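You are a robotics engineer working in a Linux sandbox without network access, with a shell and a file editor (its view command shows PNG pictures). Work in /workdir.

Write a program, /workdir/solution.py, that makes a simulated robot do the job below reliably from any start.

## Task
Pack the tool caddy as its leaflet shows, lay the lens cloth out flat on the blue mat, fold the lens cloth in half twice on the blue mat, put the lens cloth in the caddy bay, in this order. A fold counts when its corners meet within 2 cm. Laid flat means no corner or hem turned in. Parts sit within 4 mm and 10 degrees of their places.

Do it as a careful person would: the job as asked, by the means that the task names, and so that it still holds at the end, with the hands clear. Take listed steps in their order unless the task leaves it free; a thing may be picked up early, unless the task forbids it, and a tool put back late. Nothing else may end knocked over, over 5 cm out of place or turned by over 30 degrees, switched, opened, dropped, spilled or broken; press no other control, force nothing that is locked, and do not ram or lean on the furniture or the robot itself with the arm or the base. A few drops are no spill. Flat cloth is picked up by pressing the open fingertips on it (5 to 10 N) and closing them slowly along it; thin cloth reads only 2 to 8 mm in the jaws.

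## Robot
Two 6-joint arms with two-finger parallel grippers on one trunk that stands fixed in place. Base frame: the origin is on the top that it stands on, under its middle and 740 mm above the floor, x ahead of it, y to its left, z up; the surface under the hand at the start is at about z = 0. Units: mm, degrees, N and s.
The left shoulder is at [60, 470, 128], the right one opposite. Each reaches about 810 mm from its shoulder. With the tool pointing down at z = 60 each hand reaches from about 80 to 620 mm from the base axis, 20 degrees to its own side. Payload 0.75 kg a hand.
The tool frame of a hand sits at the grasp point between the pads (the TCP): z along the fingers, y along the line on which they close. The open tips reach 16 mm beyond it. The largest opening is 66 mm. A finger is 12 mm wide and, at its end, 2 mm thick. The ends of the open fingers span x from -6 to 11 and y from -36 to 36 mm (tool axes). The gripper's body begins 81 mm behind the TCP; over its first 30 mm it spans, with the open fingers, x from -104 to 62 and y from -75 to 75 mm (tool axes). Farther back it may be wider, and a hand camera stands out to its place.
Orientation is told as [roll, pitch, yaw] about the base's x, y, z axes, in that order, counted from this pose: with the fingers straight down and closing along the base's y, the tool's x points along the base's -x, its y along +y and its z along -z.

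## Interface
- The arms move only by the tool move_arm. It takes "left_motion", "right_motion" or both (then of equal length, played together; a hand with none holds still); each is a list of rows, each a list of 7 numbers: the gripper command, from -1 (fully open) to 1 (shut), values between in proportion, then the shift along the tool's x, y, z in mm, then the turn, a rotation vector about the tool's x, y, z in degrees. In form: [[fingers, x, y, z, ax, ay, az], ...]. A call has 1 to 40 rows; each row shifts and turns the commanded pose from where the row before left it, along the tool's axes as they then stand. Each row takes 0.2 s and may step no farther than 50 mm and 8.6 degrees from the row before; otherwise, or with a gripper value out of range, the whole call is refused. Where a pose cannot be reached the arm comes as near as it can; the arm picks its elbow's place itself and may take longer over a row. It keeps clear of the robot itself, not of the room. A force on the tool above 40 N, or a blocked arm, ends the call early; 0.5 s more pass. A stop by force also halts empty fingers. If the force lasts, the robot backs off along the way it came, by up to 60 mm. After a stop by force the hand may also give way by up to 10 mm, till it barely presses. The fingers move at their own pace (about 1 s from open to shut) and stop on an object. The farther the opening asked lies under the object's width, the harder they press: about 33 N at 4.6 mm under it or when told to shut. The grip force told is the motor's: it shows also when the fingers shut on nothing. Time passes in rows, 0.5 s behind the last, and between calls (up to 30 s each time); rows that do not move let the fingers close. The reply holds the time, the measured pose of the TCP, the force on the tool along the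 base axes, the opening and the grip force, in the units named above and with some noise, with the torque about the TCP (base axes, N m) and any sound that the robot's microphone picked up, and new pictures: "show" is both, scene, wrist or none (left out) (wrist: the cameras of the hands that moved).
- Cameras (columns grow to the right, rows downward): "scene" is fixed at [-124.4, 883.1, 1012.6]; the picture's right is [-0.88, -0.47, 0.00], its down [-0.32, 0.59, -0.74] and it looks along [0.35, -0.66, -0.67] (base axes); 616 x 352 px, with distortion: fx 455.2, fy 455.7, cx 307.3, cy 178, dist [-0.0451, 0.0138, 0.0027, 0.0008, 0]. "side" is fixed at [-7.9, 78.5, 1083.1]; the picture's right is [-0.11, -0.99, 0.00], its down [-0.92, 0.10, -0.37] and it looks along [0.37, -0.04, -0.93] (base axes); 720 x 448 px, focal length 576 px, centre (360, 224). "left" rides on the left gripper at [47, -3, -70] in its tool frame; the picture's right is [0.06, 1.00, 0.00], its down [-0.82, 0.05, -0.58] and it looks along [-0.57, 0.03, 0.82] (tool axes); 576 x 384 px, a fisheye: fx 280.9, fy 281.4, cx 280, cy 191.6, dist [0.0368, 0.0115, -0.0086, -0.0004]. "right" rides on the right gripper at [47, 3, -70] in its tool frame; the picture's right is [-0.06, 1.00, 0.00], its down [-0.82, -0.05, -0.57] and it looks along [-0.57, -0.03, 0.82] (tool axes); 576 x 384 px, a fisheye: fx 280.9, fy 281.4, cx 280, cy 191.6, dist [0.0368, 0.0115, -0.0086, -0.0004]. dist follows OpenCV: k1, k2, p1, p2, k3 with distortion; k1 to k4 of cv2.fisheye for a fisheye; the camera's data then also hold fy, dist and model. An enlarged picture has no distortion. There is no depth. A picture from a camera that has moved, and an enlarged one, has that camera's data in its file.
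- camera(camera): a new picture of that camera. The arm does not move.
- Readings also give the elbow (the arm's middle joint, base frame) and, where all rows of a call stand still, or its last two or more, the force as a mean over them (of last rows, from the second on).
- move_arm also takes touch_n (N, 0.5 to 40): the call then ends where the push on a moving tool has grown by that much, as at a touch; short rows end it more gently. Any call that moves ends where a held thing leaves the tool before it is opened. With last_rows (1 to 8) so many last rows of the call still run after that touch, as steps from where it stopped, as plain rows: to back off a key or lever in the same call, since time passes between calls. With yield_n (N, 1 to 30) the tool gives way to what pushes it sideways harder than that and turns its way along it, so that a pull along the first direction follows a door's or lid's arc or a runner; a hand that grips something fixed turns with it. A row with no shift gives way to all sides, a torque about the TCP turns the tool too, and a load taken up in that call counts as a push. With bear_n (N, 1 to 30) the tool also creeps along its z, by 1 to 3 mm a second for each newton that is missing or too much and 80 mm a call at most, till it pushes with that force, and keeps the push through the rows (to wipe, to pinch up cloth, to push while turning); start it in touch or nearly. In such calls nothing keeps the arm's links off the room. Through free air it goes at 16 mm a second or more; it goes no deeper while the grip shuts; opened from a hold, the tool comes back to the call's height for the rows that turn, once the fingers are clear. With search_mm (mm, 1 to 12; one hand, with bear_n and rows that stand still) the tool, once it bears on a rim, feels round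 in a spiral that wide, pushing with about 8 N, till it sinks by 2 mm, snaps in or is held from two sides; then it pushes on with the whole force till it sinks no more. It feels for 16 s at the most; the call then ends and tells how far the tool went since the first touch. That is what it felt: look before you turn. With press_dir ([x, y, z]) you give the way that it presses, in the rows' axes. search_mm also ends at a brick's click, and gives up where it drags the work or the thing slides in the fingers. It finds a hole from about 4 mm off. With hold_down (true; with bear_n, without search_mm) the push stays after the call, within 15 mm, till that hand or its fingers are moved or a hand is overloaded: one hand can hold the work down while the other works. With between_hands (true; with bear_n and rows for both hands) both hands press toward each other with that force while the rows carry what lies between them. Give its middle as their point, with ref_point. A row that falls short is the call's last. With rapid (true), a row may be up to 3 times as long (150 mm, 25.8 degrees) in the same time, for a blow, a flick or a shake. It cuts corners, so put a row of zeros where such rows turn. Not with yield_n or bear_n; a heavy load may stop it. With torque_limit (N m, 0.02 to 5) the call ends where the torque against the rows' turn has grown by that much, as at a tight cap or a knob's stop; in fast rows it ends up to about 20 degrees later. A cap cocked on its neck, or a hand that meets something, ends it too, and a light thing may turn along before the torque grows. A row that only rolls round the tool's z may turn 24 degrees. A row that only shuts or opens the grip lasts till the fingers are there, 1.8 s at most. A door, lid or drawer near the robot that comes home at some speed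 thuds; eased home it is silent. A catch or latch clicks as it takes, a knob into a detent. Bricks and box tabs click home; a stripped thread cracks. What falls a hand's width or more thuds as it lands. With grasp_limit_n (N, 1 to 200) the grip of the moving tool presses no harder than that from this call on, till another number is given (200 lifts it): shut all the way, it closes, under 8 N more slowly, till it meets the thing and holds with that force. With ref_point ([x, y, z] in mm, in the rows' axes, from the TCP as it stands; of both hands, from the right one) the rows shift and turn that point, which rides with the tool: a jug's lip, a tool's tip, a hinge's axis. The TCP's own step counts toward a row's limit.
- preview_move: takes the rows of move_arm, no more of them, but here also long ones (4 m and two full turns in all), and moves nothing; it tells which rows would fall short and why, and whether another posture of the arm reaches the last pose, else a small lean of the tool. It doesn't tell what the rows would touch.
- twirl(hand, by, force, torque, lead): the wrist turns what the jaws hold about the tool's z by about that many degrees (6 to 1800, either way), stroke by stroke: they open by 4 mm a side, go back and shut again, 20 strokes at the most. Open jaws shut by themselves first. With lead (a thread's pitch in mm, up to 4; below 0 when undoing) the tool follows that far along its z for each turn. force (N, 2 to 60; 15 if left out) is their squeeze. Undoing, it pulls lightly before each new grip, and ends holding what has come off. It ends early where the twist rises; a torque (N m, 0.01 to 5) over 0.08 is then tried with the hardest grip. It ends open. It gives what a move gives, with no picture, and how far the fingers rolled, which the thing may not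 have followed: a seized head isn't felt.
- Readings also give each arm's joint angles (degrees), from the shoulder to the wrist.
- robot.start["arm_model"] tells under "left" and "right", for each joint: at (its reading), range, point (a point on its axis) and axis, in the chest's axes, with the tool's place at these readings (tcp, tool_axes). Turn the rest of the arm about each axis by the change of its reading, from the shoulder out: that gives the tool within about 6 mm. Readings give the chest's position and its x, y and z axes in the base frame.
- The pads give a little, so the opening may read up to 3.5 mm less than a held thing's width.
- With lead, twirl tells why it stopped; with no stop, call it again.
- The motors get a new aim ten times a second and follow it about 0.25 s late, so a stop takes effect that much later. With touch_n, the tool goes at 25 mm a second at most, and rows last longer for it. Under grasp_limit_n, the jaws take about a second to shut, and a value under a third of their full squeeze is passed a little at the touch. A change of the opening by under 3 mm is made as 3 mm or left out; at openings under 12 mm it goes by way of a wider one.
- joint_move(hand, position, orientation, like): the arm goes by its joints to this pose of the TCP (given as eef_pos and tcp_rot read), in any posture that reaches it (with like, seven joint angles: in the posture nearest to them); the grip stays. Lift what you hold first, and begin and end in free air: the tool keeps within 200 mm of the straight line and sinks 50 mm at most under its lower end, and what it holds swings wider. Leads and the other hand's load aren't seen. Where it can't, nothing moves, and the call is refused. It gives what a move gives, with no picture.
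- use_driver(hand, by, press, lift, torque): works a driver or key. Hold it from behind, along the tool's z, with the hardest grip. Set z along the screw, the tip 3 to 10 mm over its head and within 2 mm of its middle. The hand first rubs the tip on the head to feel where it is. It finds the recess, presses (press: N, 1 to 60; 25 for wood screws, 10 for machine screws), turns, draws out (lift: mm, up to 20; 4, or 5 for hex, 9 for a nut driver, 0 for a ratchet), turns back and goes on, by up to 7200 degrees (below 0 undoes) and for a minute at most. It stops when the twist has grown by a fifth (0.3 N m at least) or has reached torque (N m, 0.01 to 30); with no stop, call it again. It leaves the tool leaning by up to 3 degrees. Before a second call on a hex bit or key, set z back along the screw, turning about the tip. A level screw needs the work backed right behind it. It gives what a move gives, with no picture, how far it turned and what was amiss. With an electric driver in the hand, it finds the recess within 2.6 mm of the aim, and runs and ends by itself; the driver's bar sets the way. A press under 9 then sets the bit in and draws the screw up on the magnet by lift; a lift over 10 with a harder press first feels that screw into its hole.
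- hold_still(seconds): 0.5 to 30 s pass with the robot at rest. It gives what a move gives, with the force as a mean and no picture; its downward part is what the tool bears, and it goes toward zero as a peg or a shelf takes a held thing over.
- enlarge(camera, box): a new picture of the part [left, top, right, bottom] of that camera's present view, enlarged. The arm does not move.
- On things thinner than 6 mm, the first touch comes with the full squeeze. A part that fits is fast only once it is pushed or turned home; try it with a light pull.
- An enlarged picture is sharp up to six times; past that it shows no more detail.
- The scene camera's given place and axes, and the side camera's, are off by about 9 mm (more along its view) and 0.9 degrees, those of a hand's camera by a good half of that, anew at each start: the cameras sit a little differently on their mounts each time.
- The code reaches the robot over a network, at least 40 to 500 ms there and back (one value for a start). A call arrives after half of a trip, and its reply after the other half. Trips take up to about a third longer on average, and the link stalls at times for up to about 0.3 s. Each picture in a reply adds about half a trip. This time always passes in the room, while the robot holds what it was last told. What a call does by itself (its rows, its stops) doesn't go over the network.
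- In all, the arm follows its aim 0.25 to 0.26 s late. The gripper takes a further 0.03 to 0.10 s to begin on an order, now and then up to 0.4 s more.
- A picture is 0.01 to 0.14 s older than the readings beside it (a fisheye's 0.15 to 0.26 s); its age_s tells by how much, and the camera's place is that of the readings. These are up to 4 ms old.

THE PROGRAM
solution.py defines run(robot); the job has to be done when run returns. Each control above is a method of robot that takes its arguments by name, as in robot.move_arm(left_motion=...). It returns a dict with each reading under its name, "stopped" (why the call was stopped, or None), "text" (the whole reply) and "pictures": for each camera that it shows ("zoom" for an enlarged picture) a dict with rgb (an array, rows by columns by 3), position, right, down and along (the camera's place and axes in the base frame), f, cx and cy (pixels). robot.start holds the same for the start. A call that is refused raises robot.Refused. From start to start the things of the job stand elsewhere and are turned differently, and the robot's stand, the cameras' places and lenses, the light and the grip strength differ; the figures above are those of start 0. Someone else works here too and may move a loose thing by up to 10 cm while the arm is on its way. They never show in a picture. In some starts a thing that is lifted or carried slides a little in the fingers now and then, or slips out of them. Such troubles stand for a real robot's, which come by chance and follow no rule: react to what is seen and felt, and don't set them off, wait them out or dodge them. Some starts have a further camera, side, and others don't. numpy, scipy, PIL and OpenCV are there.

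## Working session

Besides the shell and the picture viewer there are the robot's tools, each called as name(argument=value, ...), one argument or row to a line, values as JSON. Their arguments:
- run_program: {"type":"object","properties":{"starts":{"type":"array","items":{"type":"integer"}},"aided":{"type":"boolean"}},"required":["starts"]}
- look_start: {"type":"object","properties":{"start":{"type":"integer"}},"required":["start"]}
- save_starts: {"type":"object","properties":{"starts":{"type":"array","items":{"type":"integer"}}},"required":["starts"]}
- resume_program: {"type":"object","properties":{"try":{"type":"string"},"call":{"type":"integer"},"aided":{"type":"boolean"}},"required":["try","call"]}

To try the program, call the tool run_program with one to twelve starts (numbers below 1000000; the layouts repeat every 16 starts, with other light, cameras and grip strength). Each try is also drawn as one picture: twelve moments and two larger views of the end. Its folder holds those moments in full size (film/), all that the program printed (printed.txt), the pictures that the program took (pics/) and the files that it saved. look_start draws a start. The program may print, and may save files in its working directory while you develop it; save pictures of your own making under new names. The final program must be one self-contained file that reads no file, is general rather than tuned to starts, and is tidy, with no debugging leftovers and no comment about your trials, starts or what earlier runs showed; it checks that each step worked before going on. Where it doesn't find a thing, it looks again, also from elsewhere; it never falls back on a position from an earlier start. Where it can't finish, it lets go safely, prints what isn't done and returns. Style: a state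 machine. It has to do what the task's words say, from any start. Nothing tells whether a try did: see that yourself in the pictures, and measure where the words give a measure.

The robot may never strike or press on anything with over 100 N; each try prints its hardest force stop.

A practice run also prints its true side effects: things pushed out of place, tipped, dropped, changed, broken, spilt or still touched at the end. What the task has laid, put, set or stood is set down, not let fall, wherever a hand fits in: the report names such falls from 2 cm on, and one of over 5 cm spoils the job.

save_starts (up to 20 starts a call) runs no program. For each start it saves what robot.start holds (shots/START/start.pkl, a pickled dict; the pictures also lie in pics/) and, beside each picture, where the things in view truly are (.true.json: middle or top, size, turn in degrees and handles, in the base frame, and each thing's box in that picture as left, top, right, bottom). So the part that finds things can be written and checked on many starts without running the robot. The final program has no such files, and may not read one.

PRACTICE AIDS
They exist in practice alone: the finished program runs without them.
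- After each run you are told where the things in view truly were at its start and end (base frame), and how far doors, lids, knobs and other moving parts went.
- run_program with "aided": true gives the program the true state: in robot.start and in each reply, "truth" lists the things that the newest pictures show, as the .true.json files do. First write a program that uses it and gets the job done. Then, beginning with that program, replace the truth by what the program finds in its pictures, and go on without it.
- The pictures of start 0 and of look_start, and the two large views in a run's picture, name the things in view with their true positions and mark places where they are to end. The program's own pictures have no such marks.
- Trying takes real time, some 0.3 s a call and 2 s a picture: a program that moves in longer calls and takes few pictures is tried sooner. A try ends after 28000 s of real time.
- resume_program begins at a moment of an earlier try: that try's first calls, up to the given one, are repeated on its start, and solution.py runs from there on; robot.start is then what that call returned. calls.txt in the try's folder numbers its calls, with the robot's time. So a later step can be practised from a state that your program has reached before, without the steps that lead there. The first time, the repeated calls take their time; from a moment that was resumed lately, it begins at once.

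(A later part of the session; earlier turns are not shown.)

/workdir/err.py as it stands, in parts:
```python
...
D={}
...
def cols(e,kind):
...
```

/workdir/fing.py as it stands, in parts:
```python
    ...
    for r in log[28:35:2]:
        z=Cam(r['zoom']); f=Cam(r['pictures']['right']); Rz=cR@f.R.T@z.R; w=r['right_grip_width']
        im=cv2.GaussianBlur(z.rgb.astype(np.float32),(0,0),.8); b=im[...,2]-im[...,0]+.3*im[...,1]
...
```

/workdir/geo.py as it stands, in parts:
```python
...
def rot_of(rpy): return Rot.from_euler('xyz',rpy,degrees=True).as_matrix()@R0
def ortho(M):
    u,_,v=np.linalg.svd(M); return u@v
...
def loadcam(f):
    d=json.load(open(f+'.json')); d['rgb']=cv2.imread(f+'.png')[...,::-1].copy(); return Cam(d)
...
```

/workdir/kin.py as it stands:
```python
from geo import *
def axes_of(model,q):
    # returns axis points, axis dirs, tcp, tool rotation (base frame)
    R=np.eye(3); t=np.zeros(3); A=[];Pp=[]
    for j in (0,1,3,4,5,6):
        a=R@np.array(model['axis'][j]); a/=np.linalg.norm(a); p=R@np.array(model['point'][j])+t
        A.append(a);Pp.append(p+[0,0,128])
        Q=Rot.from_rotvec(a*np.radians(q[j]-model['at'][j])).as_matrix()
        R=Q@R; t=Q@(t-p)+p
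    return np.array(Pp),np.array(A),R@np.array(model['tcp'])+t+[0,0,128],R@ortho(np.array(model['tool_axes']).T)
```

```bash
cd /workdir; cat > aik.py <<'E'
from geo import *
L1,L2,L3,BETA=np.hypot(300,60),300.,199.7,np.degrees(np.arctan2(60,300))
def rz(a): a=np.radians(a);c,s=np.cos(a),np.sin(a); return np.array([[c,-s,0],[s,c,0],[0,0,1]])
def ry(a): a=np.radians(a);c,s=np.cos(a),np.sin(a); return np.array([[c,0,s],[0,1,0],[-s,0,c]])
def fk(q,sh):
    A=rz(q[0]); el=sh+A@ry(q[1]+BETA)[:,2]*L1; F=A@ry(q[1]+q[2]); w=el+F[:,2]*L2; R=F@rz(q[3])@ry(q[4])@rz(q[5]); return w+R[:,2]*L3,R
def ik(p,R,sh):
    w=p-R[:,2]*L3-sh; a=np.degrees(np.arctan2(w[1],w[0])); r=np.hypot(w[0],w[1]); d=np.linalg.norm(w)
    th=np.degrees(np.arctan2(r,w[2])); u=th-np.degrees(np.arccos((L1**2+d*d-L2**2)/(2*L1*d))); f=th+np.degrees(np.arccos((L2**2+d*d-L1**2)/(2*L2*d)))
    M=(rz(a)@ry(f)).T@R
    return np.array([a,u-BETA,f-u+BETA,np.degrees(np.arctan2(M[1,2],M[0,2])),np.degrees(np.arccos(M[2,2])),np.degrees(np.arctan2(M[2,1],-M[2,0]))])
if __name__=='__main__':
    st,log=pickle.load(open('runs/005_start0/log.pkl','rb')); sh=np.array([60,-470,128.]); E=[]
    for r in log[:58]:
        q=ik(np.array(r['right_eef_pos']),rot_of(r['right_tcp_rot']),sh); c=ik(*r['cmd'],sh)
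        E.append(q-np.array(r['right_joint angles'])[[0,1,3,4,5,6]])
        print(r['tag'],q[:3],(c-q).round(2))
    print(np.mean(E,0),np.std(E,0))
    for s in (0,4,10):
        st,log=pickle.load(open(f'runs/004_start{s}/log.pkl','rb')); E=[]
        for r in log[1:27]:
            E.append(ik(np.array(r['right_eef_pos']),rot_of(r['right_tcp_rot']),sh)-np.array(r['right_joint angles'])[[0,1,3,4,5,6]])
        print(np.mean(E,0),np.std(E,0))
E
python3 aik.py
```

```text
jm [50.54 14.28 87.07] [ 0.18 -0.15 -0.7  -0.06 -0.49  0.19]
go [50.69 17.3  93.38] [ 0.02 -0.08  0.3  -0.11 -0.57  0.06]
hold [50.68 17.33 93.51] [ 0.03 -0.1   0.17 -0.04 -0.49  0.04]
hold [50.65 17.4  93.58] [ 0.06 -0.18  0.1  -0.13 -0.41  0.11]
hold [50.67 17.5  93.81] [ 0.04 -0.27 -0.12 -0.07 -0.31  0.06]
zero [50.67 17.51 93.83] [ 0.04 -0.29 -0.14 -0.07 -0.28  0.06]
zero [50.71 17.55 93.78] [-0.   -0.33 -0.1  -0.01 -0.36  0.  ]
step0+1 [50.7  17.56 93.81] [-0.14 -0.17 -0.38 -0.01 -0.23 -0.14]
step0+1 [50.58 17.75 93.69] [-0.18 -0.19 -0.52 -0.09 -0.14 -0.24]
step0+1 [50.47 17.97 93.38] [-0.22 -0.23 -0.46 -0.09 -0.15 -0.29]
step0+1 [50.24 18.05 93.43] [-0.14 -0.15 -0.78 -0.08  0.08 -0.21]
step0+1 [50.17 18.33 93.  ] [-0.23 -0.26 -0.61 -0.08  0.02 -0.3 ]
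step0+1 [50.   18.45 92.82] [-0.22 -0.2  -0.69 -0.08  0.05 -0.18]
step0+1 [49.79 18.61 92.61] [-0.15 -0.19 -0.75 -0.08  0.09 -0.12]
step0+1 [49.72 18.81 92.4 ] [-0.23 -0.22 -0.8  -0.07  0.18 -0.2 ]
step0-1 [49.67 18.88 92.13] [-0.04 -0.46 -0.27 -0.07 -0.11 -0.01]
step0-1 [49.67 18.9  92.09] [ 0.11 -0.66  0.04 -0.07 -0.22  0.14]
step0-1 [49.92 18.89 92.36] [ 0.02 -0.82  0.04 -0.02 -0.28  0.03]
step0-1 [50.05 18.84 92.59] [ 0.04 -0.94  0.07 -0.11 -0.26  0.08]
step0-1 [50.11 18.88 92.82] [ 0.14 -1.15  0.09 -0.05 -0.29  0.17]
step0-1 [50.28 18.89 93.26] [ 0.12 -1.33 -0.08 -0.08 -0.21  0.17]
step0-1 [50.34 18.86 93.33] [ 0.22 -1.46  0.1  -0.09 -0.26  0.26]
step0-1 [50.47 18.85 93.6 ] [ 0.24 -1.63  0.08 -0.11 -0.22  0.19]
step1+1 [50.71 18.89 93.58] [ 0.13 -1.46 -0.2  -0.05 -0.18  0.06]
step1+1 [50.9  18.81 93.62] [ 0.07 -1.18 -0.56 -0.04  0.04  0.09]
step1+1 [50.93 18.85 93.52] [ 0.16 -1.01 -0.78 -0.04  0.09  0.19]
step1+1 [51.09 18.84 93.08] [ 0.13 -0.79 -0.65 -0.01  0.02  0.14]
step1+1 [51.23 18.84 92.95] [ 0.11 -0.59 -0.84  0.    0.15  0.12]
step1+1 [51.31 18.85 92.57] [ 0.15 -0.38 -0.78 -0.05  0.1   0.17]
step1+1 [51.52 18.9  92.22] [ 0.07 -0.23 -0.75 -0.02  0.2   0.08]
step1+1 [51.57 19.19 91.77] [ 0.14 -0.3  -0.63 -0.02  0.16  0.15]
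step1-1 [51.58 19.22 91.7 ] [ 0.01 -0.55 -0.24 -0.02  0.    0.02]
step1-1 [51.58 19.22 91.7 ] [-0.11 -0.76  0.08 -0.02 -0.11 -0.1 ]
step1-1 [51.45 19.22 91.77] [-0.11 -0.96  0.34 -0.1  -0.22 -0.07]
step1-1 [51.3  19.18 92.  ] [-0.08 -1.13  0.43 -0.03 -0.22 -0.06]
step1-1 [51.19 19.24 92.48] [-0.1  -1.4   0.26 -0.01 -0.29 -0.09]
step1-1 [51.06 19.18 92.86] [-0.09 -1.55  0.2  -0.04 -0.35 -0.17]
step1-1 [50.95 19.19 93.06] [-0.11 -1.76  0.31 -0.04 -0.26 -0.19]
step1-1 [50.76 19.2  93.15] [-0.05 -1.98  0.54 -0.05 -0.4  -0.11]
step2+1 [50.75 19.14 93.25] [-0.04 -2.08  0.18 -0.05  0.05 -0.11]
step2+1 [50.72 19.15 93.25] [-0.01 -2.26 -0.08 -0.08  0.22 -0.06]
step2+1 [50.72 19.09 93.29] [-0.01 -2.35 -0.38 -0.06  0.11 -0.06]
step2+1 [50.78 19.05 93.24] [-0.07 -2.48 -0.61 -0.01  0.24 -0.13]
step2+1 [50.74 18.92 93.04] [-0.03 -2.5  -0.68 -0.02  0.2  -0.09]
step2+1 [50.72 18.71 92.95] [-0.01 -2.44 -0.87 -0.02  0.33 -0.06]
step2+1 [50.74 18.58 92.57] [-0.03 -2.46 -0.76 -0.02  0.24 -0.09]
step2+1 [50.73 18.38 92.35] [-0.02 -2.4  -0.83 -0.02  0.24 -0.07]
step2-1 [50.73 18.38 92.24] [-0.02 -2.26 -0.43 -0.02 -0.29 -0.08]
step2-1 [50.74 18.33 92.24] [-0.03 -2.06 -0.16 -0.04 -0.27 -0.09]
step2-1 [50.7  18.33 92.26] [ 0.01 -1.91  0.11 -0.01 -0.4  -0.07]
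step2-1 [50.72 18.31 92.55] [-0.01 -1.73  0.09 -0.06 -0.34 -0.07]
step2-1 [50.73 18.32 92.79] [-0.02 -1.59  0.12 -0.05 -0.37 -0.09]
step2-1 [50.72 18.32 92.9 ] [-0.01 -1.43  0.27 -0.02 -0.4  -0.1 ]
step2-1 [50.7  18.26 93.36] [ 0.01 -1.2   0.07 -0.08 -0.35 -0.05]
step2-1 [50.73 18.24 93.43] [-0.02 -1.02  0.26 -0.06 -0.44 -0.09]
go [50.73 16.5  87.33] [-0.02 -2.37 -0.97 -0.02  0.36 -0.17]
hold [50.69 16.38 87.1 ] [ 0.02 -2.25 -0.74 -0.07  0.23 -0.03]
zero [50.72 16.34 87.06] [-0.01 -2.22 -0.7   0.01  0.21 -0.08]
[ 0.   -0.09  0.12 -0.05 -0.05  0.04] [0.03 0.04 0.05 0.03 0.06 0.05]
[-0.   -0.1   0.11 -0.01 -0.01  0.05] [0.04 0.04 0.06 0.05 0.05 0.05]
[ 0.01 -0.09  0.12 -0.01 -0.07  0.06] [0.04 0.05 0.06 0.05 0.05 0.05]
[ 0.   -0.09  0.11 -0.02 -0.03  0.07] [0.04 0.05 0.06 0.05 0.07 0.05]
```

```bash
cd /workdir
python3 -c "
from geo import *
ims=[]
for s,c,box in ((6,'scene',(200,0,616,300)),(0,'scene',(100,0,516,300)),(12,'scene',(150,0,566,300)),(18,'scene',(100,0,516,300))):
    im=cv2.imread(f'shots/{s}/pics/000_{c}.png')[box[1]:box[3],box[0]:box[2]]
    im=cv2.resize((255*(im/255.)**.7).astype(np.uint8),None,fx=2,fy=2,interpolation=cv2.INTER_CUBIC)
    cam=loadcam(f'shots/{s}/pics/000_{c}'); cy={6:-190,0:-90,12:-140,18:-190}[s]
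    def L(a,b,col):
        P=np.linspace(a,b,20)+[0,cy,0]; X=(P-cam.p)@cam.R; uv=cv2.projectPoints(X,np.zeros(3),np.zeros(3),np.array([[cam.f[0],0,cam.c[0]],[0,cam.f[1],cam.c[1]],[0,0,1]]),cam.k)[0][:,0]
        cv2.polylines(im,[((uv-box[:2])*2).astype(np.int32)],False,col,1)
    L([770,-470,0],[770,600,0],(0,255,0)); L([770,-470,0],[-50,-470,0],(0,255,0))
    B=[[590,-190,0],[590,210,0],[690,210,270],[690,-190,270]]
    for i in range(4): L(B[i],B[(i+1)%4],(0,0,255))
    L([640,-450,450],[640,600,450],(255,0,255));L([640,-450,450],[800,-450,450],(255,0,255))
    ims.append(im)
cv2.imwrite('tmp/a.png',np.vstack([np.hstack(ims[:2]),np.hstack(ims[2:])]))
"
```

```text
(no output)
```

View /workdir/tmp/a.png

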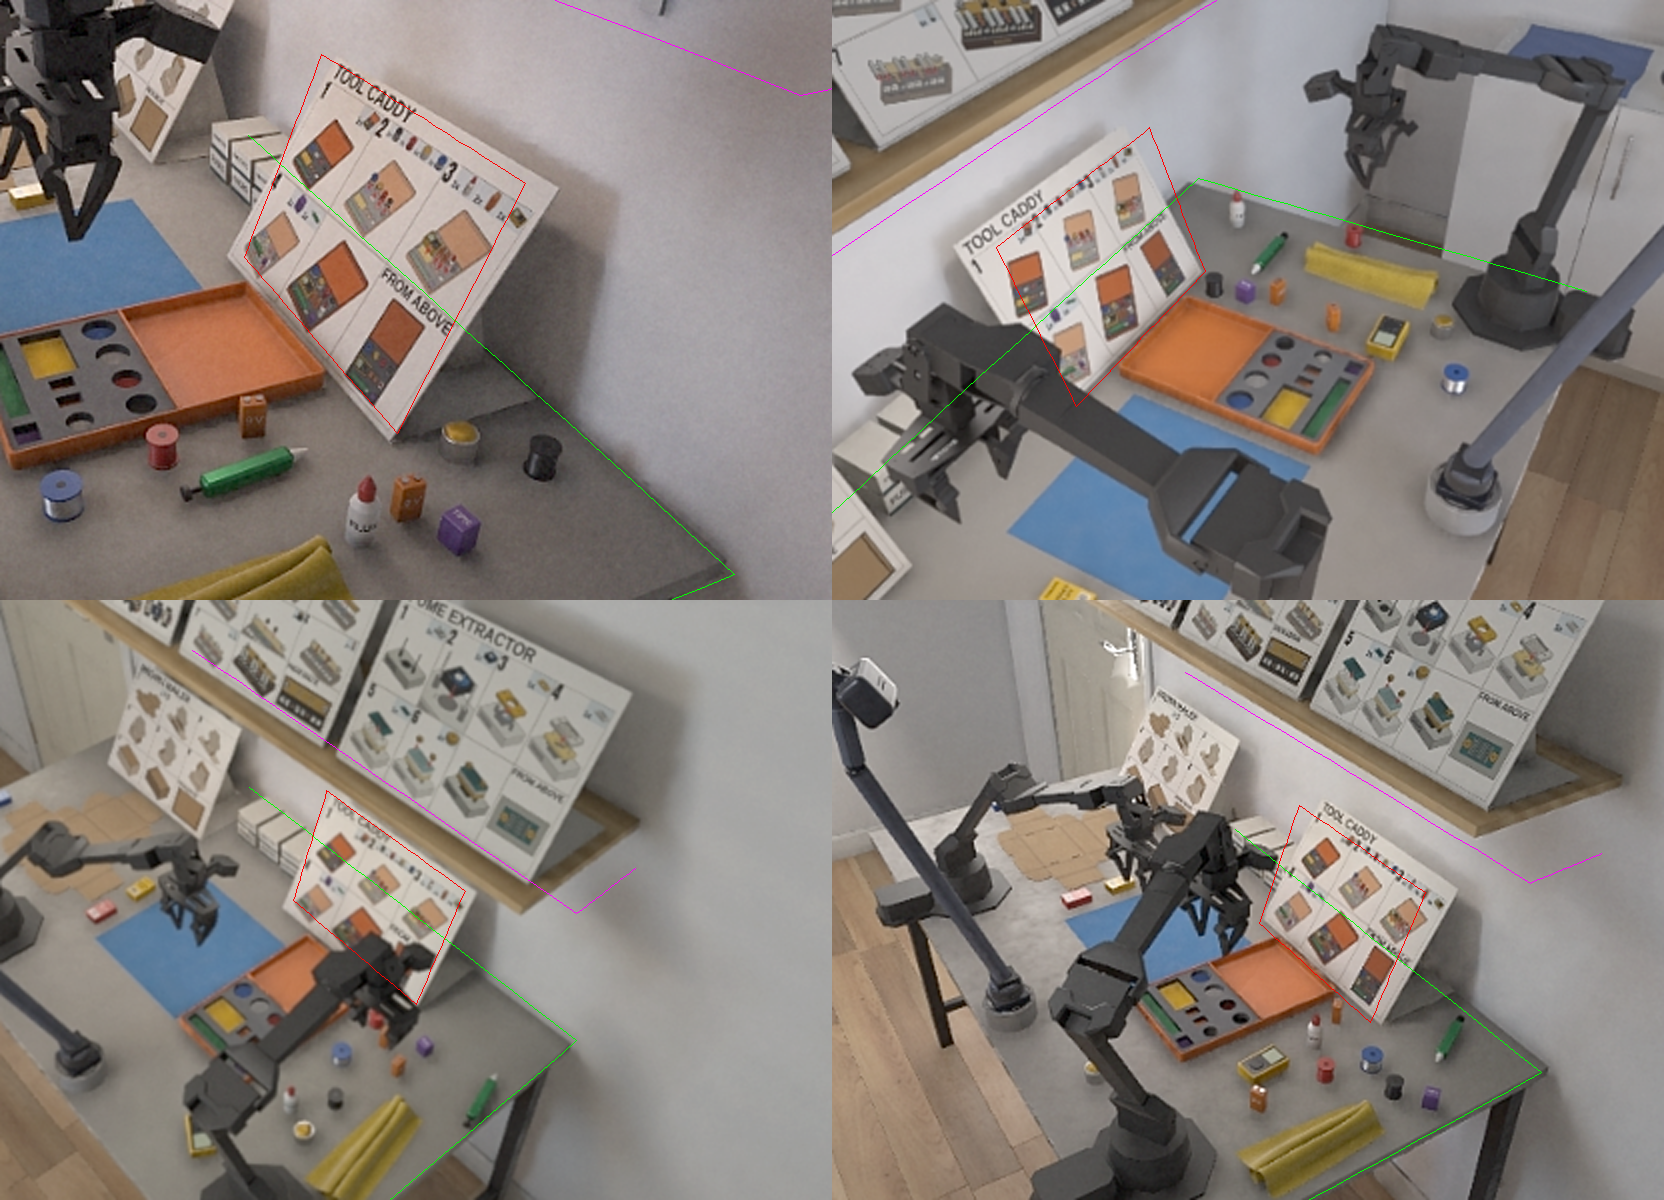

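```bash
cd /workdir; python3 -c "
from geo import *
CY={6:-190,0:-90,12:-140,18:-190}
def tri(name,obs):
    A=np.zeros((3,3));b=np.zeros(3)
    for s,uv in obs.items():
        cam=loadcam(f'shots/{s}/pics/000_scene')
        n=cv2.undistortPoints(np.array([[uv]],float),np.array([[cam.f[0],0,cam.c[0]],[0,cam.f[1],cam.c[1]],[0,0,1]]),cam.k)[0,0]
        d=cam.R@np.r_[n,1]; d/=np.linalg.norm(d); P=np.eye(3)-np.outer(d,d); A+=P; b+=P@(cam.p-[0,CY[s],0])
    print(name,np.linalg.solve(A,b).round())
tri('leaf top right',{6:(479.5,93),0:(244.5,63.5),18:(412.5,144),12:(390,148.5)})
tri('leaf top left',{6:(367.5,31),0:(159,123)})
tri('leaf bottom right',{6:(396,220.5),18:(376,211.5),12:(357,204),0:(285,139)})
tri('leaf bottom left',{6:(314,124),0:(218.5,200),12:(292,152)})
tri('shelf corner',{12:(411,156),18:(422.5,118)})
tri('shelf back',{12:(470,111),18:(495,91)})
tri('table corner',{6:(567,287),0:(280,89),18:(458,234),12:(438,221)})
"

```

```text
leaf top right [ 743. -195.  253.]
leaf top left [738. 241. 259.]
leaf bottom right [ 598. -189.  -13.]
leaf bottom left [576. 219.  13.]
shelf corner [ 473. -463.  584.]
shelf back [ 767. -458.  583.]
table corner [ 780. -468.   -3.]
```

```bash
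cd /workdir
python3 -c "
from aik import *
np.set_printoptions(precision=2)
for h in ('right','left'):
    A=[];B=[]
    for s in list(range(32)):
        st=pickle.load(open(f'shots/{s}/start.pkl','rb')); c=Cam(st['pictures'][h]); R=rot_of(st[h+'_tcp_rot'])
        A.append(R.T@(c.p-st[h+'_eef_pos'])); B.append(R.T@c.R)
    M=ortho(np.mean(B,0)); print(h,np.mean(A,0),np.std(A,0),Rot.from_matrix(M).as_euler('xyz',degrees=True),np.std([Rot.from_matrix(b@M.T).as_rotvec(degrees=True) for b in B],0))
st,log=pickle.load(open('runs/004_start0/log.pkl','rb'))
c=Cam(st['pictures']['right']); M=rot_of(st['right_tcp_rot']).T@c.R
for r in log[1:14]+log[27:32]:
    c=Cam(r['pictures']['right']); R=rot_of(r['right_tcp_rot'])
    print(r['right_tcp_rot'],R.T@(c.p-r['right_eef_pos']),Rot.from_matrix(R.T@c.R@M.T).as_rotvec(degrees=True))
"

```

```text
right [ 47.31   2.88 -69.98] [0.57 0.44 0.21] [-35.1   -0.01  93.43] [0.05 0.05 0.05]
left [ 47.29  -2.79 -70.44] [0.4  0.44 0.12] [-35.1   -0.    86.58] [0.05 0.06 0.06]
[3.7, 24.0, -61.6] [ 46.88   3.19 -69.92] [ 0.04  0.02 -0.01]
[-0.1, 20.3, 48.0] [ 47.07   2.69 -69.92] [ 0.12 -0.07 -0.01]
[6.0, 8.6, -31.9] [ 46.9    3.34 -69.91] [0.05 0.01 0.03]
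[5.3, 1.3, -15.7] [ 46.68   3.14 -69.87] [ 0.04  0.02 -0.04]
[0.7, -2.1, 103.4] [ 47.     2.17 -70.15] [ 0.09 -0.05  0.  ]
[6.3, 15.5, 129.5] [ 47.65   2.2  -69.78] [ 0.12 -0.    0.02]
[4.5, 13.8, -44.7] [ 47.29   3.6  -69.98] [ 0.03 -0.   -0.05]
[5.9, 0.2, 102.3] [ 46.92   2.03 -70.  ] [0.13 0.01 0.  ]
[0.2, -8.6, -11.7] [ 47.11   3.03 -70.02] [-0.03 -0.04 -0.06]
[-1.5, 12.6, -14.5] [ 46.63   3.26 -70.12] [ 0.1  -0.01 -0.04]
[-1.4, 13.2, 123.1] [ 47.63   2.28 -69.74] [ 0.09 -0.07 -0.02]
[2.6, 14.7, 54.7] [ 46.96   2.52 -70.24] [ 0.03 -0.03 -0.05]
[-4.7, 22.8, -15.1] [ 47.02   3.11 -70.11] [ 0.04 -0.06 -0.04]
[1.6, 2.2, 36.2] [ 46.85   2.77 -69.8 ] [ 0.07 -0.04 -0.08]
[1.6, 2.0, 36.3] [ 46.56   2.58 -69.97] [ 0.02 -0.02 -0.02]
[1.3, 2.6, 36.3] [ 46.6    2.68 -70.12] [ 0.01 -0.02  0.  ]
[1.3, 2.6, 36.3] [ 46.53   2.62 -70.22] [0.04 0.01 0.  ]
[1.4, 2.4, 36.3] [ 46.77   2.74 -70.06] [ 0.02 -0.07 -0.03]
```

```bash
mkdir -p /workdir/src; cd /workdir/src; cat > a_geometry.py <<'E'
"""Packs the tool caddy, lays out and folds the lens cloth, and puts it in the caddy bay.

Lengths are in mm and angles in degrees. A pose is a 4 x 4 matrix, in the base frame unless
its name says otherwise.
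"""

import itertools
from dataclasses import dataclass

import cv2
import numpy as np
from scipy.spatial import ConvexHull
from scipy.spatial.transform import Rotation


class Failed(Exception):
    """A step cannot be finished."""


# ---------------------------------------------------------------- geometry

UP = np.array([0.0, 0.0, 1.0])
POINTING_DOWN = np.diag([-1.0, 1.0, -1.0])


def turn(vector):
    """Rotation matrix of a rotation vector."""
    return cv2.Rodrigues(np.radians(np.asarray(vector, float)))[0]


def turn_vector(matrix):
    """Rotation vector of a rotation matrix or of a pose."""
    return Rotation.from_matrix(matrix[:3, :3]).as_rotvec(degrees=True)


def about_y(angle):
    c, s = np.cos(np.radians(angle)), np.sin(np.radians(angle))
    return np.array([[c, 0.0, s], [0.0, 1.0, 0.0], [-s, 0.0, c]])


def about_z(angle):
    c, s = np.cos(np.radians(angle)), np.sin(np.radians(angle))
    return np.array([[c, -s, 0.0], [s, c, 0.0], [0.0, 0.0, 1.0]])


def frame(position=(0, 0, 0), rotation=None):
    pose = np.eye(4)
    pose[:3, 3] = position
    if rotation is not None:
        pose[:3, :3] = rotation
    return pose


def upright(x, y, yaw=0.0, z=0.0):
    return frame((x, y, z), about_z(yaw))


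def inverse(pose):
    return frame(-pose[:3, :3].T @ pose[:3, 3], pose[:3, :3].T)


def apply(pose, points):
    return np.asarray(points, float) @ pose[:3, :3].T + pose[:3, 3]


def step(six):
    """Pose of a shift and a rotation vector."""
    return frame(six[:3], turn(six[3:]))


def step_between(start, end):
    """Shift and rotation vector, in the axes of start, that lead to end."""
    change = inverse(start) @ end
    return np.r_[change[:3, 3], turn_vector(change)]


def moved(pose, shift):
    return frame(pose[:3, 3] + shift, pose[:3, :3])


def raised(pose, height):
    return moved(pose, height * UP)


def unit(vectors):
    vectors = np.asarray(vectors, float)
    return vectors / np.maximum(np.linalg.norm(vectors, axis=-1, keepdims=True), 1e-9)


def heading(vector):
    return np.degrees(np.arctan2(vector[1], vector[0]))


def yaw_of(pose):
    return heading(pose[:3, 0])


def tilt_of(pose):
    return np.degrees(np.arccos(np.clip(pose[2, 2], -1, 1)))


def wrap(angle, period=360.0):
    return (angle + period / 2) % period - period / 2


def grid(*axes):
    """All combinations of the given values, one to a row."""
    return np.stack(np.meshgrid(*axes, indexing="ij"), -1).reshape(-1, len(axes)).astype(float)


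def span(reach, spacing):
    """Evenly spaced values from -reach to reach, zero among them."""
    count = int(round(reach / spacing))
    return np.arange(-count, count + 1) * float(spacing)


def hand_pose(position, yaw, lean=(0.0, 0.0)):
    """Tool pose with the fingers down, turned by yaw, then leaning toward the vector lean."""
    return frame(position, turn((lean[1], -lean[0], 0)) @ about_z(yaw) @ POINTING_DOWN)


class Solid:
    """A convex body: its face planes, and points along its edges."""

    def __init__(self, corners, spacing=2.5):
        hull = ConvexHull(np.asarray(corners, float))
        self.corners = hull.points[hull.vertices]
        self.planes = np.unique(hull.equations.round(6), axis=0)
        normals = hull.equations[:, :3]
        samples = []
        for face, neighbours in enumerate(hull.neighbors):
            for slot, other in enumerate(neighbours):
                if other < face or normals[face] @ normals[other] > 0.9999:
                    continue
                a, b = hull.points[np.delete(hull.simplices[face], slot)]
                count = max(1, int(np.linalg.norm(b - a) / spacing))
                for share in (np.arange(count) + 0.5) / count:
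                    samples.append((a + share * (b - a), unit(b - a), normals[face], normals[other]))
        self.points, self.tangents, self.normals_a, self.normals_b = np.swapaxes(samples, 0, 1)
        self.creases = (self.normals_a * self.normals_b).sum(1) < 0.5

    def edges(self, eye):
        """Points and tangents of the outline and of the creases that face the eye."""
        sight = unit(eye - self.points)
        a, b = (sight * self.normals_a).sum(1), (sight * self.normals_b).sum(1)
        seen = (a * b < 0) | (self.creases & (np.minimum(a, b) > 0.1))
        return self.points[seen], self.tangents[seen]

    def entry(self, eye, points, margin=0.0):
        """Share of the way from the eye to each point at which the body is met, or inf."""
        depth = self.planes[:, :3] @ eye + self.planes[:, 3] - margin
        rate = (points - eye) @ self.planes[:, :3].T
        share = -depth / np.where(np.abs(rate) < 1e-9, 1e-9, rate)
        first = np.where(rate <= -1e-9, share, 0.0).max(1)
        last = np.where(rate > -1e-9, share, np.inf).min(1)
        return np.where(first < last, first, np.inf)

    def hides(self, eye, points, margin=0.0):
        return self.entry(eye, points, margin) < 1

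    def distance(self, points):
        """Distance of points from the body, never overstated; below zero inside."""
        return (points @ self.planes[:, :3].T + self.planes[:, 3]).max(1)


def ring(radius, height, sides=36):
    angles = np.radians((np.arange(sides) + 0.5) * 360 / sides)
    return np.c_[radius * np.cos(angles), radius * np.sin(angles), np.full(sides, height)]


def drum(*levels):
    """Round body through the given (radius, height) levels."""
    return Solid(np.vstack([ring(radius, height) for radius, height in levels]))


def block(xs, ys, zs):
    return Solid(grid(xs, ys, zs))
E
cat > b_vision.py <<'E'


# ---------------------------------------------------------------- pictures

HUES = {"red": (338, 369), "orange": (9, 34), "yellow": (37, 68), "green": (90, 178),
        "blue": (195, 243), "purple": (250, 300)}


def sample(image, pixels):
    """Bilinear values of an image at an array of (column, row) places."""
    pixels = np.asarray(pixels, np.float32)
    flat = pixels.reshape(-1, 2)
    width = 1024
    flat = np.vstack([flat, np.zeros((width - len(flat) % width, 2), np.float32)])
    values = cv2.remap(image, flat.reshape(-1, width, 2), None, cv2.INTER_LINEAR,
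                       borderMode=cv2.BORDER_REPLICATE)
    values = values.reshape((-1,) + image.shape[2:])[:pixels.size // 2]
    return values.reshape(pixels.shape[:-1] + image.shape[2:])


def ramp(values, low, high):
    return np.clip((values - low) / (high - low), 0, 1).astype(np.float32)


class Picture:
    """A hand camera's picture with the hand's state when it was taken."""

    def __init__(self, data, side, joints, opening, tool, camera):
        self.side, self.joints, self.opening = side, joints, opening
        self.tool, self.camera = tool, camera
        self.focal = np.array([data["f"], data.get("fy", data["f"])])
        self.centre = np.array([data["cx"], data["cy"]])
        self.bend = np.r_[np.asarray(data["dist"], float)[3::-1], 1.0]
        self.size = np.array(data["rgb"].shape[1::-1])
        self.rgb = self._balanced(cv2.GaussianBlur(data["rgb"].astype(np.float32), (0, 0), 0.7))
        self.contrast = 16 * np.sqrt(self.rgb)
        self.hue, self.saturation, self.value = cv2.split(cv2.cvtColor(self.rgb, cv2.COLOR_RGB2HSV))

    @staticmethod
    def _balanced(rgb):
        """Takes out the colour cast, so that the grey top comes out grey."""
        pixels = rgb[::4, ::4].reshape(-1, 3) + 1
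        pixels = pixels[(pixels.min(1) > 45) & (pixels.max(1) < 240)]
        gain = np.ones(3, np.float32)
        for limit in (0.3, 0.15):
            shown = pixels * gain
            grey = pixels[shown.min(1) > (1 - limit) * shown.max(1)]
            if len(grey) > 200:
                gain = 1 / np.median(grey / grey.mean(1, keepdims=True), axis=0)
        return rgb * gain

    def colour(self, name):
        """How surely each pixel has the named colour, from 0 to 1."""
        low, high = HUES[name]
        inside = (high - low) / 2 - np.abs(wrap(self.hue - (low + high) / 2))
        return ramp(inside, -2, 2) * ramp(self.saturation, 0.18, 0.32) * ramp(self.value, 18, 34)

    def pixels(self, local):
        """Pixels of points given in the camera's axes."""
        radius = np.hypot(local[..., 0], local[..., 1]) + 1e-9
        angle = np.minimum(np.arctan2(radius, local[..., 2]), 1.5)
        stretch = angle * np.polyval(self.bend, angle ** 2) / radius
        return local[..., :2] * stretch[..., None] * self.focal + self.centre

    def project(self, points):
        return self.pixels(apply(inverse(self.camera), points))

    def on_plane(self, pixels, height):
        """Places at the given height that the pixels show."""
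        offset = (np.asarray(pixels, float) - self.centre) / self.focal
        radius = np.linalg.norm(offset, axis=-1, keepdims=True) + 1e-9
        angle = radius.copy()
        for _ in range(4):
            angle = radius / np.polyval(self.bend, angle ** 2)
        rays = np.concatenate([offset / radius * np.sin(angle), np.cos(angle)], -1)
        rays = rays @ self.camera[:3, :3].T
        eye = self.camera[:3, 3]
        return eye + rays * (height - eye[2]) / np.minimum(rays[..., 2:], -0.05)

    def within(self, pixels, border=4):
        inside = (pixels > border).all(-1) & (pixels < self.size - 1 - border).all(-1)
        return inside & (np.linalg.norm((pixels - self.centre) / self.focal, axis=-1) < 1.08)

    def shows(self, points, margin=2.5):
        """Whether points are in the picture and not behind the hand's own fingers."""
        points = np.asarray(points, float)
        seen = self.within(self.project(points))
        to_tool = inverse(self.tool)
        eye, local = apply(to_tool, self.camera[:3, 3]), apply(to_tool, points[seen])
        free = np.ones(len(local), bool)
        for sign in (-1, 1):
            flip, shift = np.array([1, sign, 1]), np.array([0, self.opening / 2, 0])
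            for solid in FINGER:
                free &= ~solid.hides(eye * flip - shift, local * flip - shift, margin)
        seen[seen] = free
        return seen

    def find_edges(self, pixels, normals, reach):
        """Distance along each normal to the likeliest edge within reach, and its strength."""
        offsets = span(reach + 1.5, 0.5)
        line = pixels[:, None] + offsets[:, None] * normals[:, None]
        along = 1.2 * normals[:, None, ::-1] * (-1, 1)
        profile = sum(sample(self.contrast, line + k * along) for k in (-1, 0, 1)) / 3
        slope = np.linalg.norm(profile[:, 4:] - profile[:, :-4], axis=2)
        before, here, after = slope[:, :-2], slope[:, 1:-1], slope[:, 2:]
        offsets = offsets[3:-3]
        merit = np.sqrt(here) * np.exp(-0.5 * (offsets / (0.7 * reach)) ** 2)
        merit *= (here > before) & (here >= after)
        pick = np.arange(len(pixels)), merit.argmax(1)
        curve = np.minimum(before[pick] - 2 * here[pick] + after[pick], -1e-6)
        fine = np.clip(0.25 * (before[pick] - after[pick]) / curve, -0.25, 0.25)
        return offsets[pick[1]] + fine, here[pick] * (merit[pick] > 0)


@dataclass
class Fit:
    pose: np.ndarray        # of the thing, with the camera where it is believed to be
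    change: np.ndarray      # from the expected pose, in the thing's own axes
    spread: np.ndarray      # covariance of that change
    matches: int            # edge points that lie on the model
    share: float            # their share of the points that were in view


def fit_edges(picture, edges, expected, spread, start=None, reaches=(6, 4, 3, 2, 2), masked=None):
    """Aligns a model with the edges in a picture, near the pose that is expected.

    edges(eye) gives the model's visible points and tangents in its own axes; masked(points)
    tells which base-frame points cannot be seen.
    """
    change = np.zeros(6) if start is None else step_between(expected, start)
    prior = np.linalg.inv(spread)
    to_camera = inverse(picture.camera) @ expected
    information, matches, share = prior, 0, 0.0
    for reach in reaches:
        local = to_camera @ step(change)
        points, tangents = edges(inverse(local)[:3, 3])
        pixels = picture.pixels(apply(local, points))
        seen = picture.within(pixels, reach + 2)
        if masked:
            seen &= ~masked(apply(picture.camera @ local, points))
        if seen.sum() < 8:
            break
        points, pixels = points[seen], pixels[seen]
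        along = picture.pixels(apply(local, points + 0.2 * tangents[seen])) - pixels
        normals = unit(along[:, ::-1] * (-1, 1))
        offsets, strength = picture.find_edges(pixels, normals, reach)
        found = pixels + offsets[:, None] * normals
        trust = ramp(strength, 4, 14)

        def misfit(six):
            return ((picture.pixels(apply(to_camera @ step(six), points)) - found) * normals).sum(1)

        errors = misfit(change)
        slopes = np.stack([(misfit(change + 0.01 * axis) - errors) / 0.01 for axis in np.eye(6)], 1)
        for scale in (reach / 2, reach / 3, reach / 4, reach / 5):
            weights = trust / (1 + (errors / scale) ** 2) / max(1.0, reach / 2.5) ** 2
            information = prior + slopes.T @ (slopes * weights[:, None])
            update = -np.linalg.solve(information, slopes.T @ (weights * errors) + prior @ change)
            change, errors = change + update, errors + slopes @ update
        matches = int(((np.abs(errors) < 0.8) & (trust > 0.3)).sum())
        share = matches / len(errors)
    return Fit(expected @ step(change), change, np.linalg.inv(information), matches, share)


def best_pose(picture, poses, marks):
    """The pose under which marked points best cover their maps, and its mean score.

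    marks is a list of (points in the thing's axes, map of the picture, weight).
    """
    local = inverse(picture.camera) @ np.asarray(poses)
    total = np.zeros(len(local))
    for points, image, weight in marks:
        if len(points):
            seen = points @ np.swapaxes(local[:, :3, :3], 1, 2) + local[:, None, :3, 3]
            total += weight * sample(image, picture.pixels(seen)).mean(1)
    best = int(total.argmax())
    return poses[best], total[best] / sum(max(weight, 0) for _, _, weight in marks)


def steps(sixes):
    """Poses of many shifts and rotation vectors."""
    poses = np.tile(np.eye(4), (len(sixes), 1, 1))
    poses[:, :3, :3] = Rotation.from_rotvec(sixes[:, 3:], degrees=True).as_matrix()
    poses[:, :3, 3] = sixes[:, :3]
    return poses


def search(picture, pose, spread, marks, count=1500, rounds=4):
    """Looks round a pose, as far as its covariance allows, for the best cover of the marks."""
    draws = np.random.default_rng(0).standard_normal((rounds, count, 6))
    draws[:, 0] = 0
    root = np.linalg.cholesky(spread)
    score = 0.0
    for number, draw in enumerate(draws):
        pose, score = best_pose(picture, pose @ steps(draw @ root.T * 0.45 ** number), marks)
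    return pose, score


def blurred(image, pixels):
    return cv2.GaussianBlur(image, (0, 0), pixels)
E
cd /workdir; cat > fingfit.py <<'E'
# bundle fit of the finger's silhouette lines; gauge = kinematic mount estimates
from err import *
MP=np.array([47.1,2.8,-70.]); MR=ortho(np.mean([e['mount'][1] for s in D for e in D[s]],0))
def pts_(G,w,sg):
    xa,ya,za,xc,yc,zc,dx,dy,ex,ey,xb,yb=G
    A=np.array([xa,w/2+ya,za]); C=np.array([xc,w/2+yc,zc]); B=np.array([xb,w/2+yb,za])
    d=np.array([dx,dy,-1]); e=np.array([ex,ey,-1]); P=[];T=[]
    for t in np.linspace(2,24,16): P.append(A+t*d);T.append(d)
    for t in np.linspace(2,34,16): P.append(C+t*e);T.append(e)
    for t in np.linspace(.25,.85,6): P.append(B+t*(C-B));T.append((C-B)/10)
    return np.array(P)*[1,sg,1],np.array(T)*[1,sg,1]
S=[]
for s,d in D.items():
    kinds=['mount','joint5','base']
    X=np.vstack([np.array(sum((cols(e,k) for k in kinds),[])).T for e in d])
    Gv=np.vstack([np.array(cols(e,'grav')).T for e in d])@[0,0,-.4,-.55]
    y=np.concatenate([np.r_[e['p']-e['cp'],Rot.from_matrix(e['Rt']@e['cR'].T).as_rotvec()*150] for e in d])-Gv
    x=np.linalg.solve(X.T@X+np.eye(X.shape[1])*.003,X.T@y)
    st,log=pickle.load(open(f'runs/004_start{s}/log.pkl','rb'))
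    S.append((MP+x[:3],Rot.from_rotvec(x[3:6],degrees=True).as_matrix()@MR,[(Cam(r['zoom']),r['right_grip_width']) for r in log[28:35:2]]))
G=np.array([8.4,1,13.3,-1.6,0,13.3,.13,.5,-.25,.05,8.4,0]); Y=np.array([[0,.5,0,0,0,a] for a in (-1.7,3.2,0,-.6)],float)
def proj(P,y,cp,cR,z): return z.project(P@Rot.from_rotvec(y[3:],degrees=True).as_matrix().T+y[:3],cR,cp)
for w_ in (14,14,10,6,4,3,2):
    ob=[]
    for i,(cp,cR,L) in enumerate(S):
        for z,w in L:
            img=cv2.GaussianBlur(z.rgb.astype(np.float32),(0,0),.8); img=np.ascontiguousarray(img)
            for sg in (-1,1):
                P,T=pts_(G,w,sg); uv=proj(P,Y[i],cp,cR,z); tg=proj(P+T,Y[i],cp,cR,z)-uv; n=np.c_[-tg[:,1],tg[:,0]]; n/=np.linalg.norm(n,axis=1)[:,None]
                t,st_=edges(img,uv,n,w_); ok=(st_>35)&(uv.min(1)>5)&(uv.max(1)<570)
                ob.append((i,z,w,sg,ok,uv+t[:,None]*n,n))
    def f(x):
        Yx=x[12:].reshape(4,6)
        return np.concatenate([((proj(pts_(x[:12],w,sg)[0],Yx[i],S[i][0],S[i][1],z)-q)*n).sum(1)[ok] for i,z,w,sg,ok,q,n in ob]+[(Yx*[1,.2,1,3,3,0]).ravel(),Yx.mean(0)*[9,0,9,9,9,0],[x[2]-x[5],x[10]-x[0],x[4]*3,x[11]*3,(x[1]-1)*.5]])
    r=least_squares(f,np.r_[G,Y.ravel()],loss='soft_l1',f_scale=.5); G=r.x[:12];Y=r.x[12:].reshape(4,6)
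    print(np.median(np.abs(r.fun)).round(2),len(r.fun),G.round(3).tolist())
print(Y)
ims=[]
for i in (0,3):
  for z,w in S[i][2][::3]:
    im=(255*(z.rgb/255.)**.6).astype(np.uint8)[...,::-1].copy()
    for sg in (-1,1):
        for q in proj(pts_(G,w,sg)[0],Y[i],S[i][0],S[i][1],z): cv2.circle(im,tuple((q*16).astype(int)),16,(0,0,255),-1,shift=4)
    ims.append(im[100:480])
cv2.imwrite('tmp/a.png',np.vstack([np.hstack(ims[:2]),np.hstack(ims[2:])]))
E
python3 fingfit.py | tail -12
```

```text
10 22 fk-read [ 0.03  0.   -0.04] [0.24 0.2  0.26] mount [ 47.44   2.49 -69.94] [0.46 0.42 0.17]
0.15 1203 [8.485, 1.558, 13.543, -1.357, -0.129, 13.263, 0.2, 0.453, -0.355, 0.098, 8.445, -0.024]
0.14 1201 [8.507, 1.598, 13.51, -1.379, -0.118, 13.319, 0.2, 0.446, -0.363, 0.103, 8.504, -0.028]
0.14 1201 [8.509, 1.608, 13.493, -1.383, -0.115, 13.33, 0.2, 0.446, -0.363, 0.103, 8.511, -0.032]
0.14 1200 [8.507, 1.616, 13.49, -1.38, -0.116, 13.328, 0.2, 0.446, -0.363, 0.103, 8.509, -0.032]
0.14 1200 [8.51, 1.608, 13.492, -1.38, -0.116, 13.327, 0.2, 0.446, -0.363, 0.103, 8.511, -0.032]
0.14 1200 [8.509, 1.612, 13.491, -1.381, -0.116, 13.329, 0.2, 0.446, -0.363, 0.103, 8.509, -0.032]
0.14 1199 [8.512, 1.622, 13.469, -1.38, -0.116, 13.331, 0.2, 0.446, -0.363, 0.103, 8.514, -0.035]
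[[-0.25  0.24  0.45 -0.17  0.03 -1.73]
 [ 0.08  0.35  0.01 -0.1  -0.01  3.5 ]
 [ 0.    0.26  0.45 -0.16 -0.02  0.25]
 [ 0.16  0.37 -0.92 -0.09  0.   -0.93]]
```

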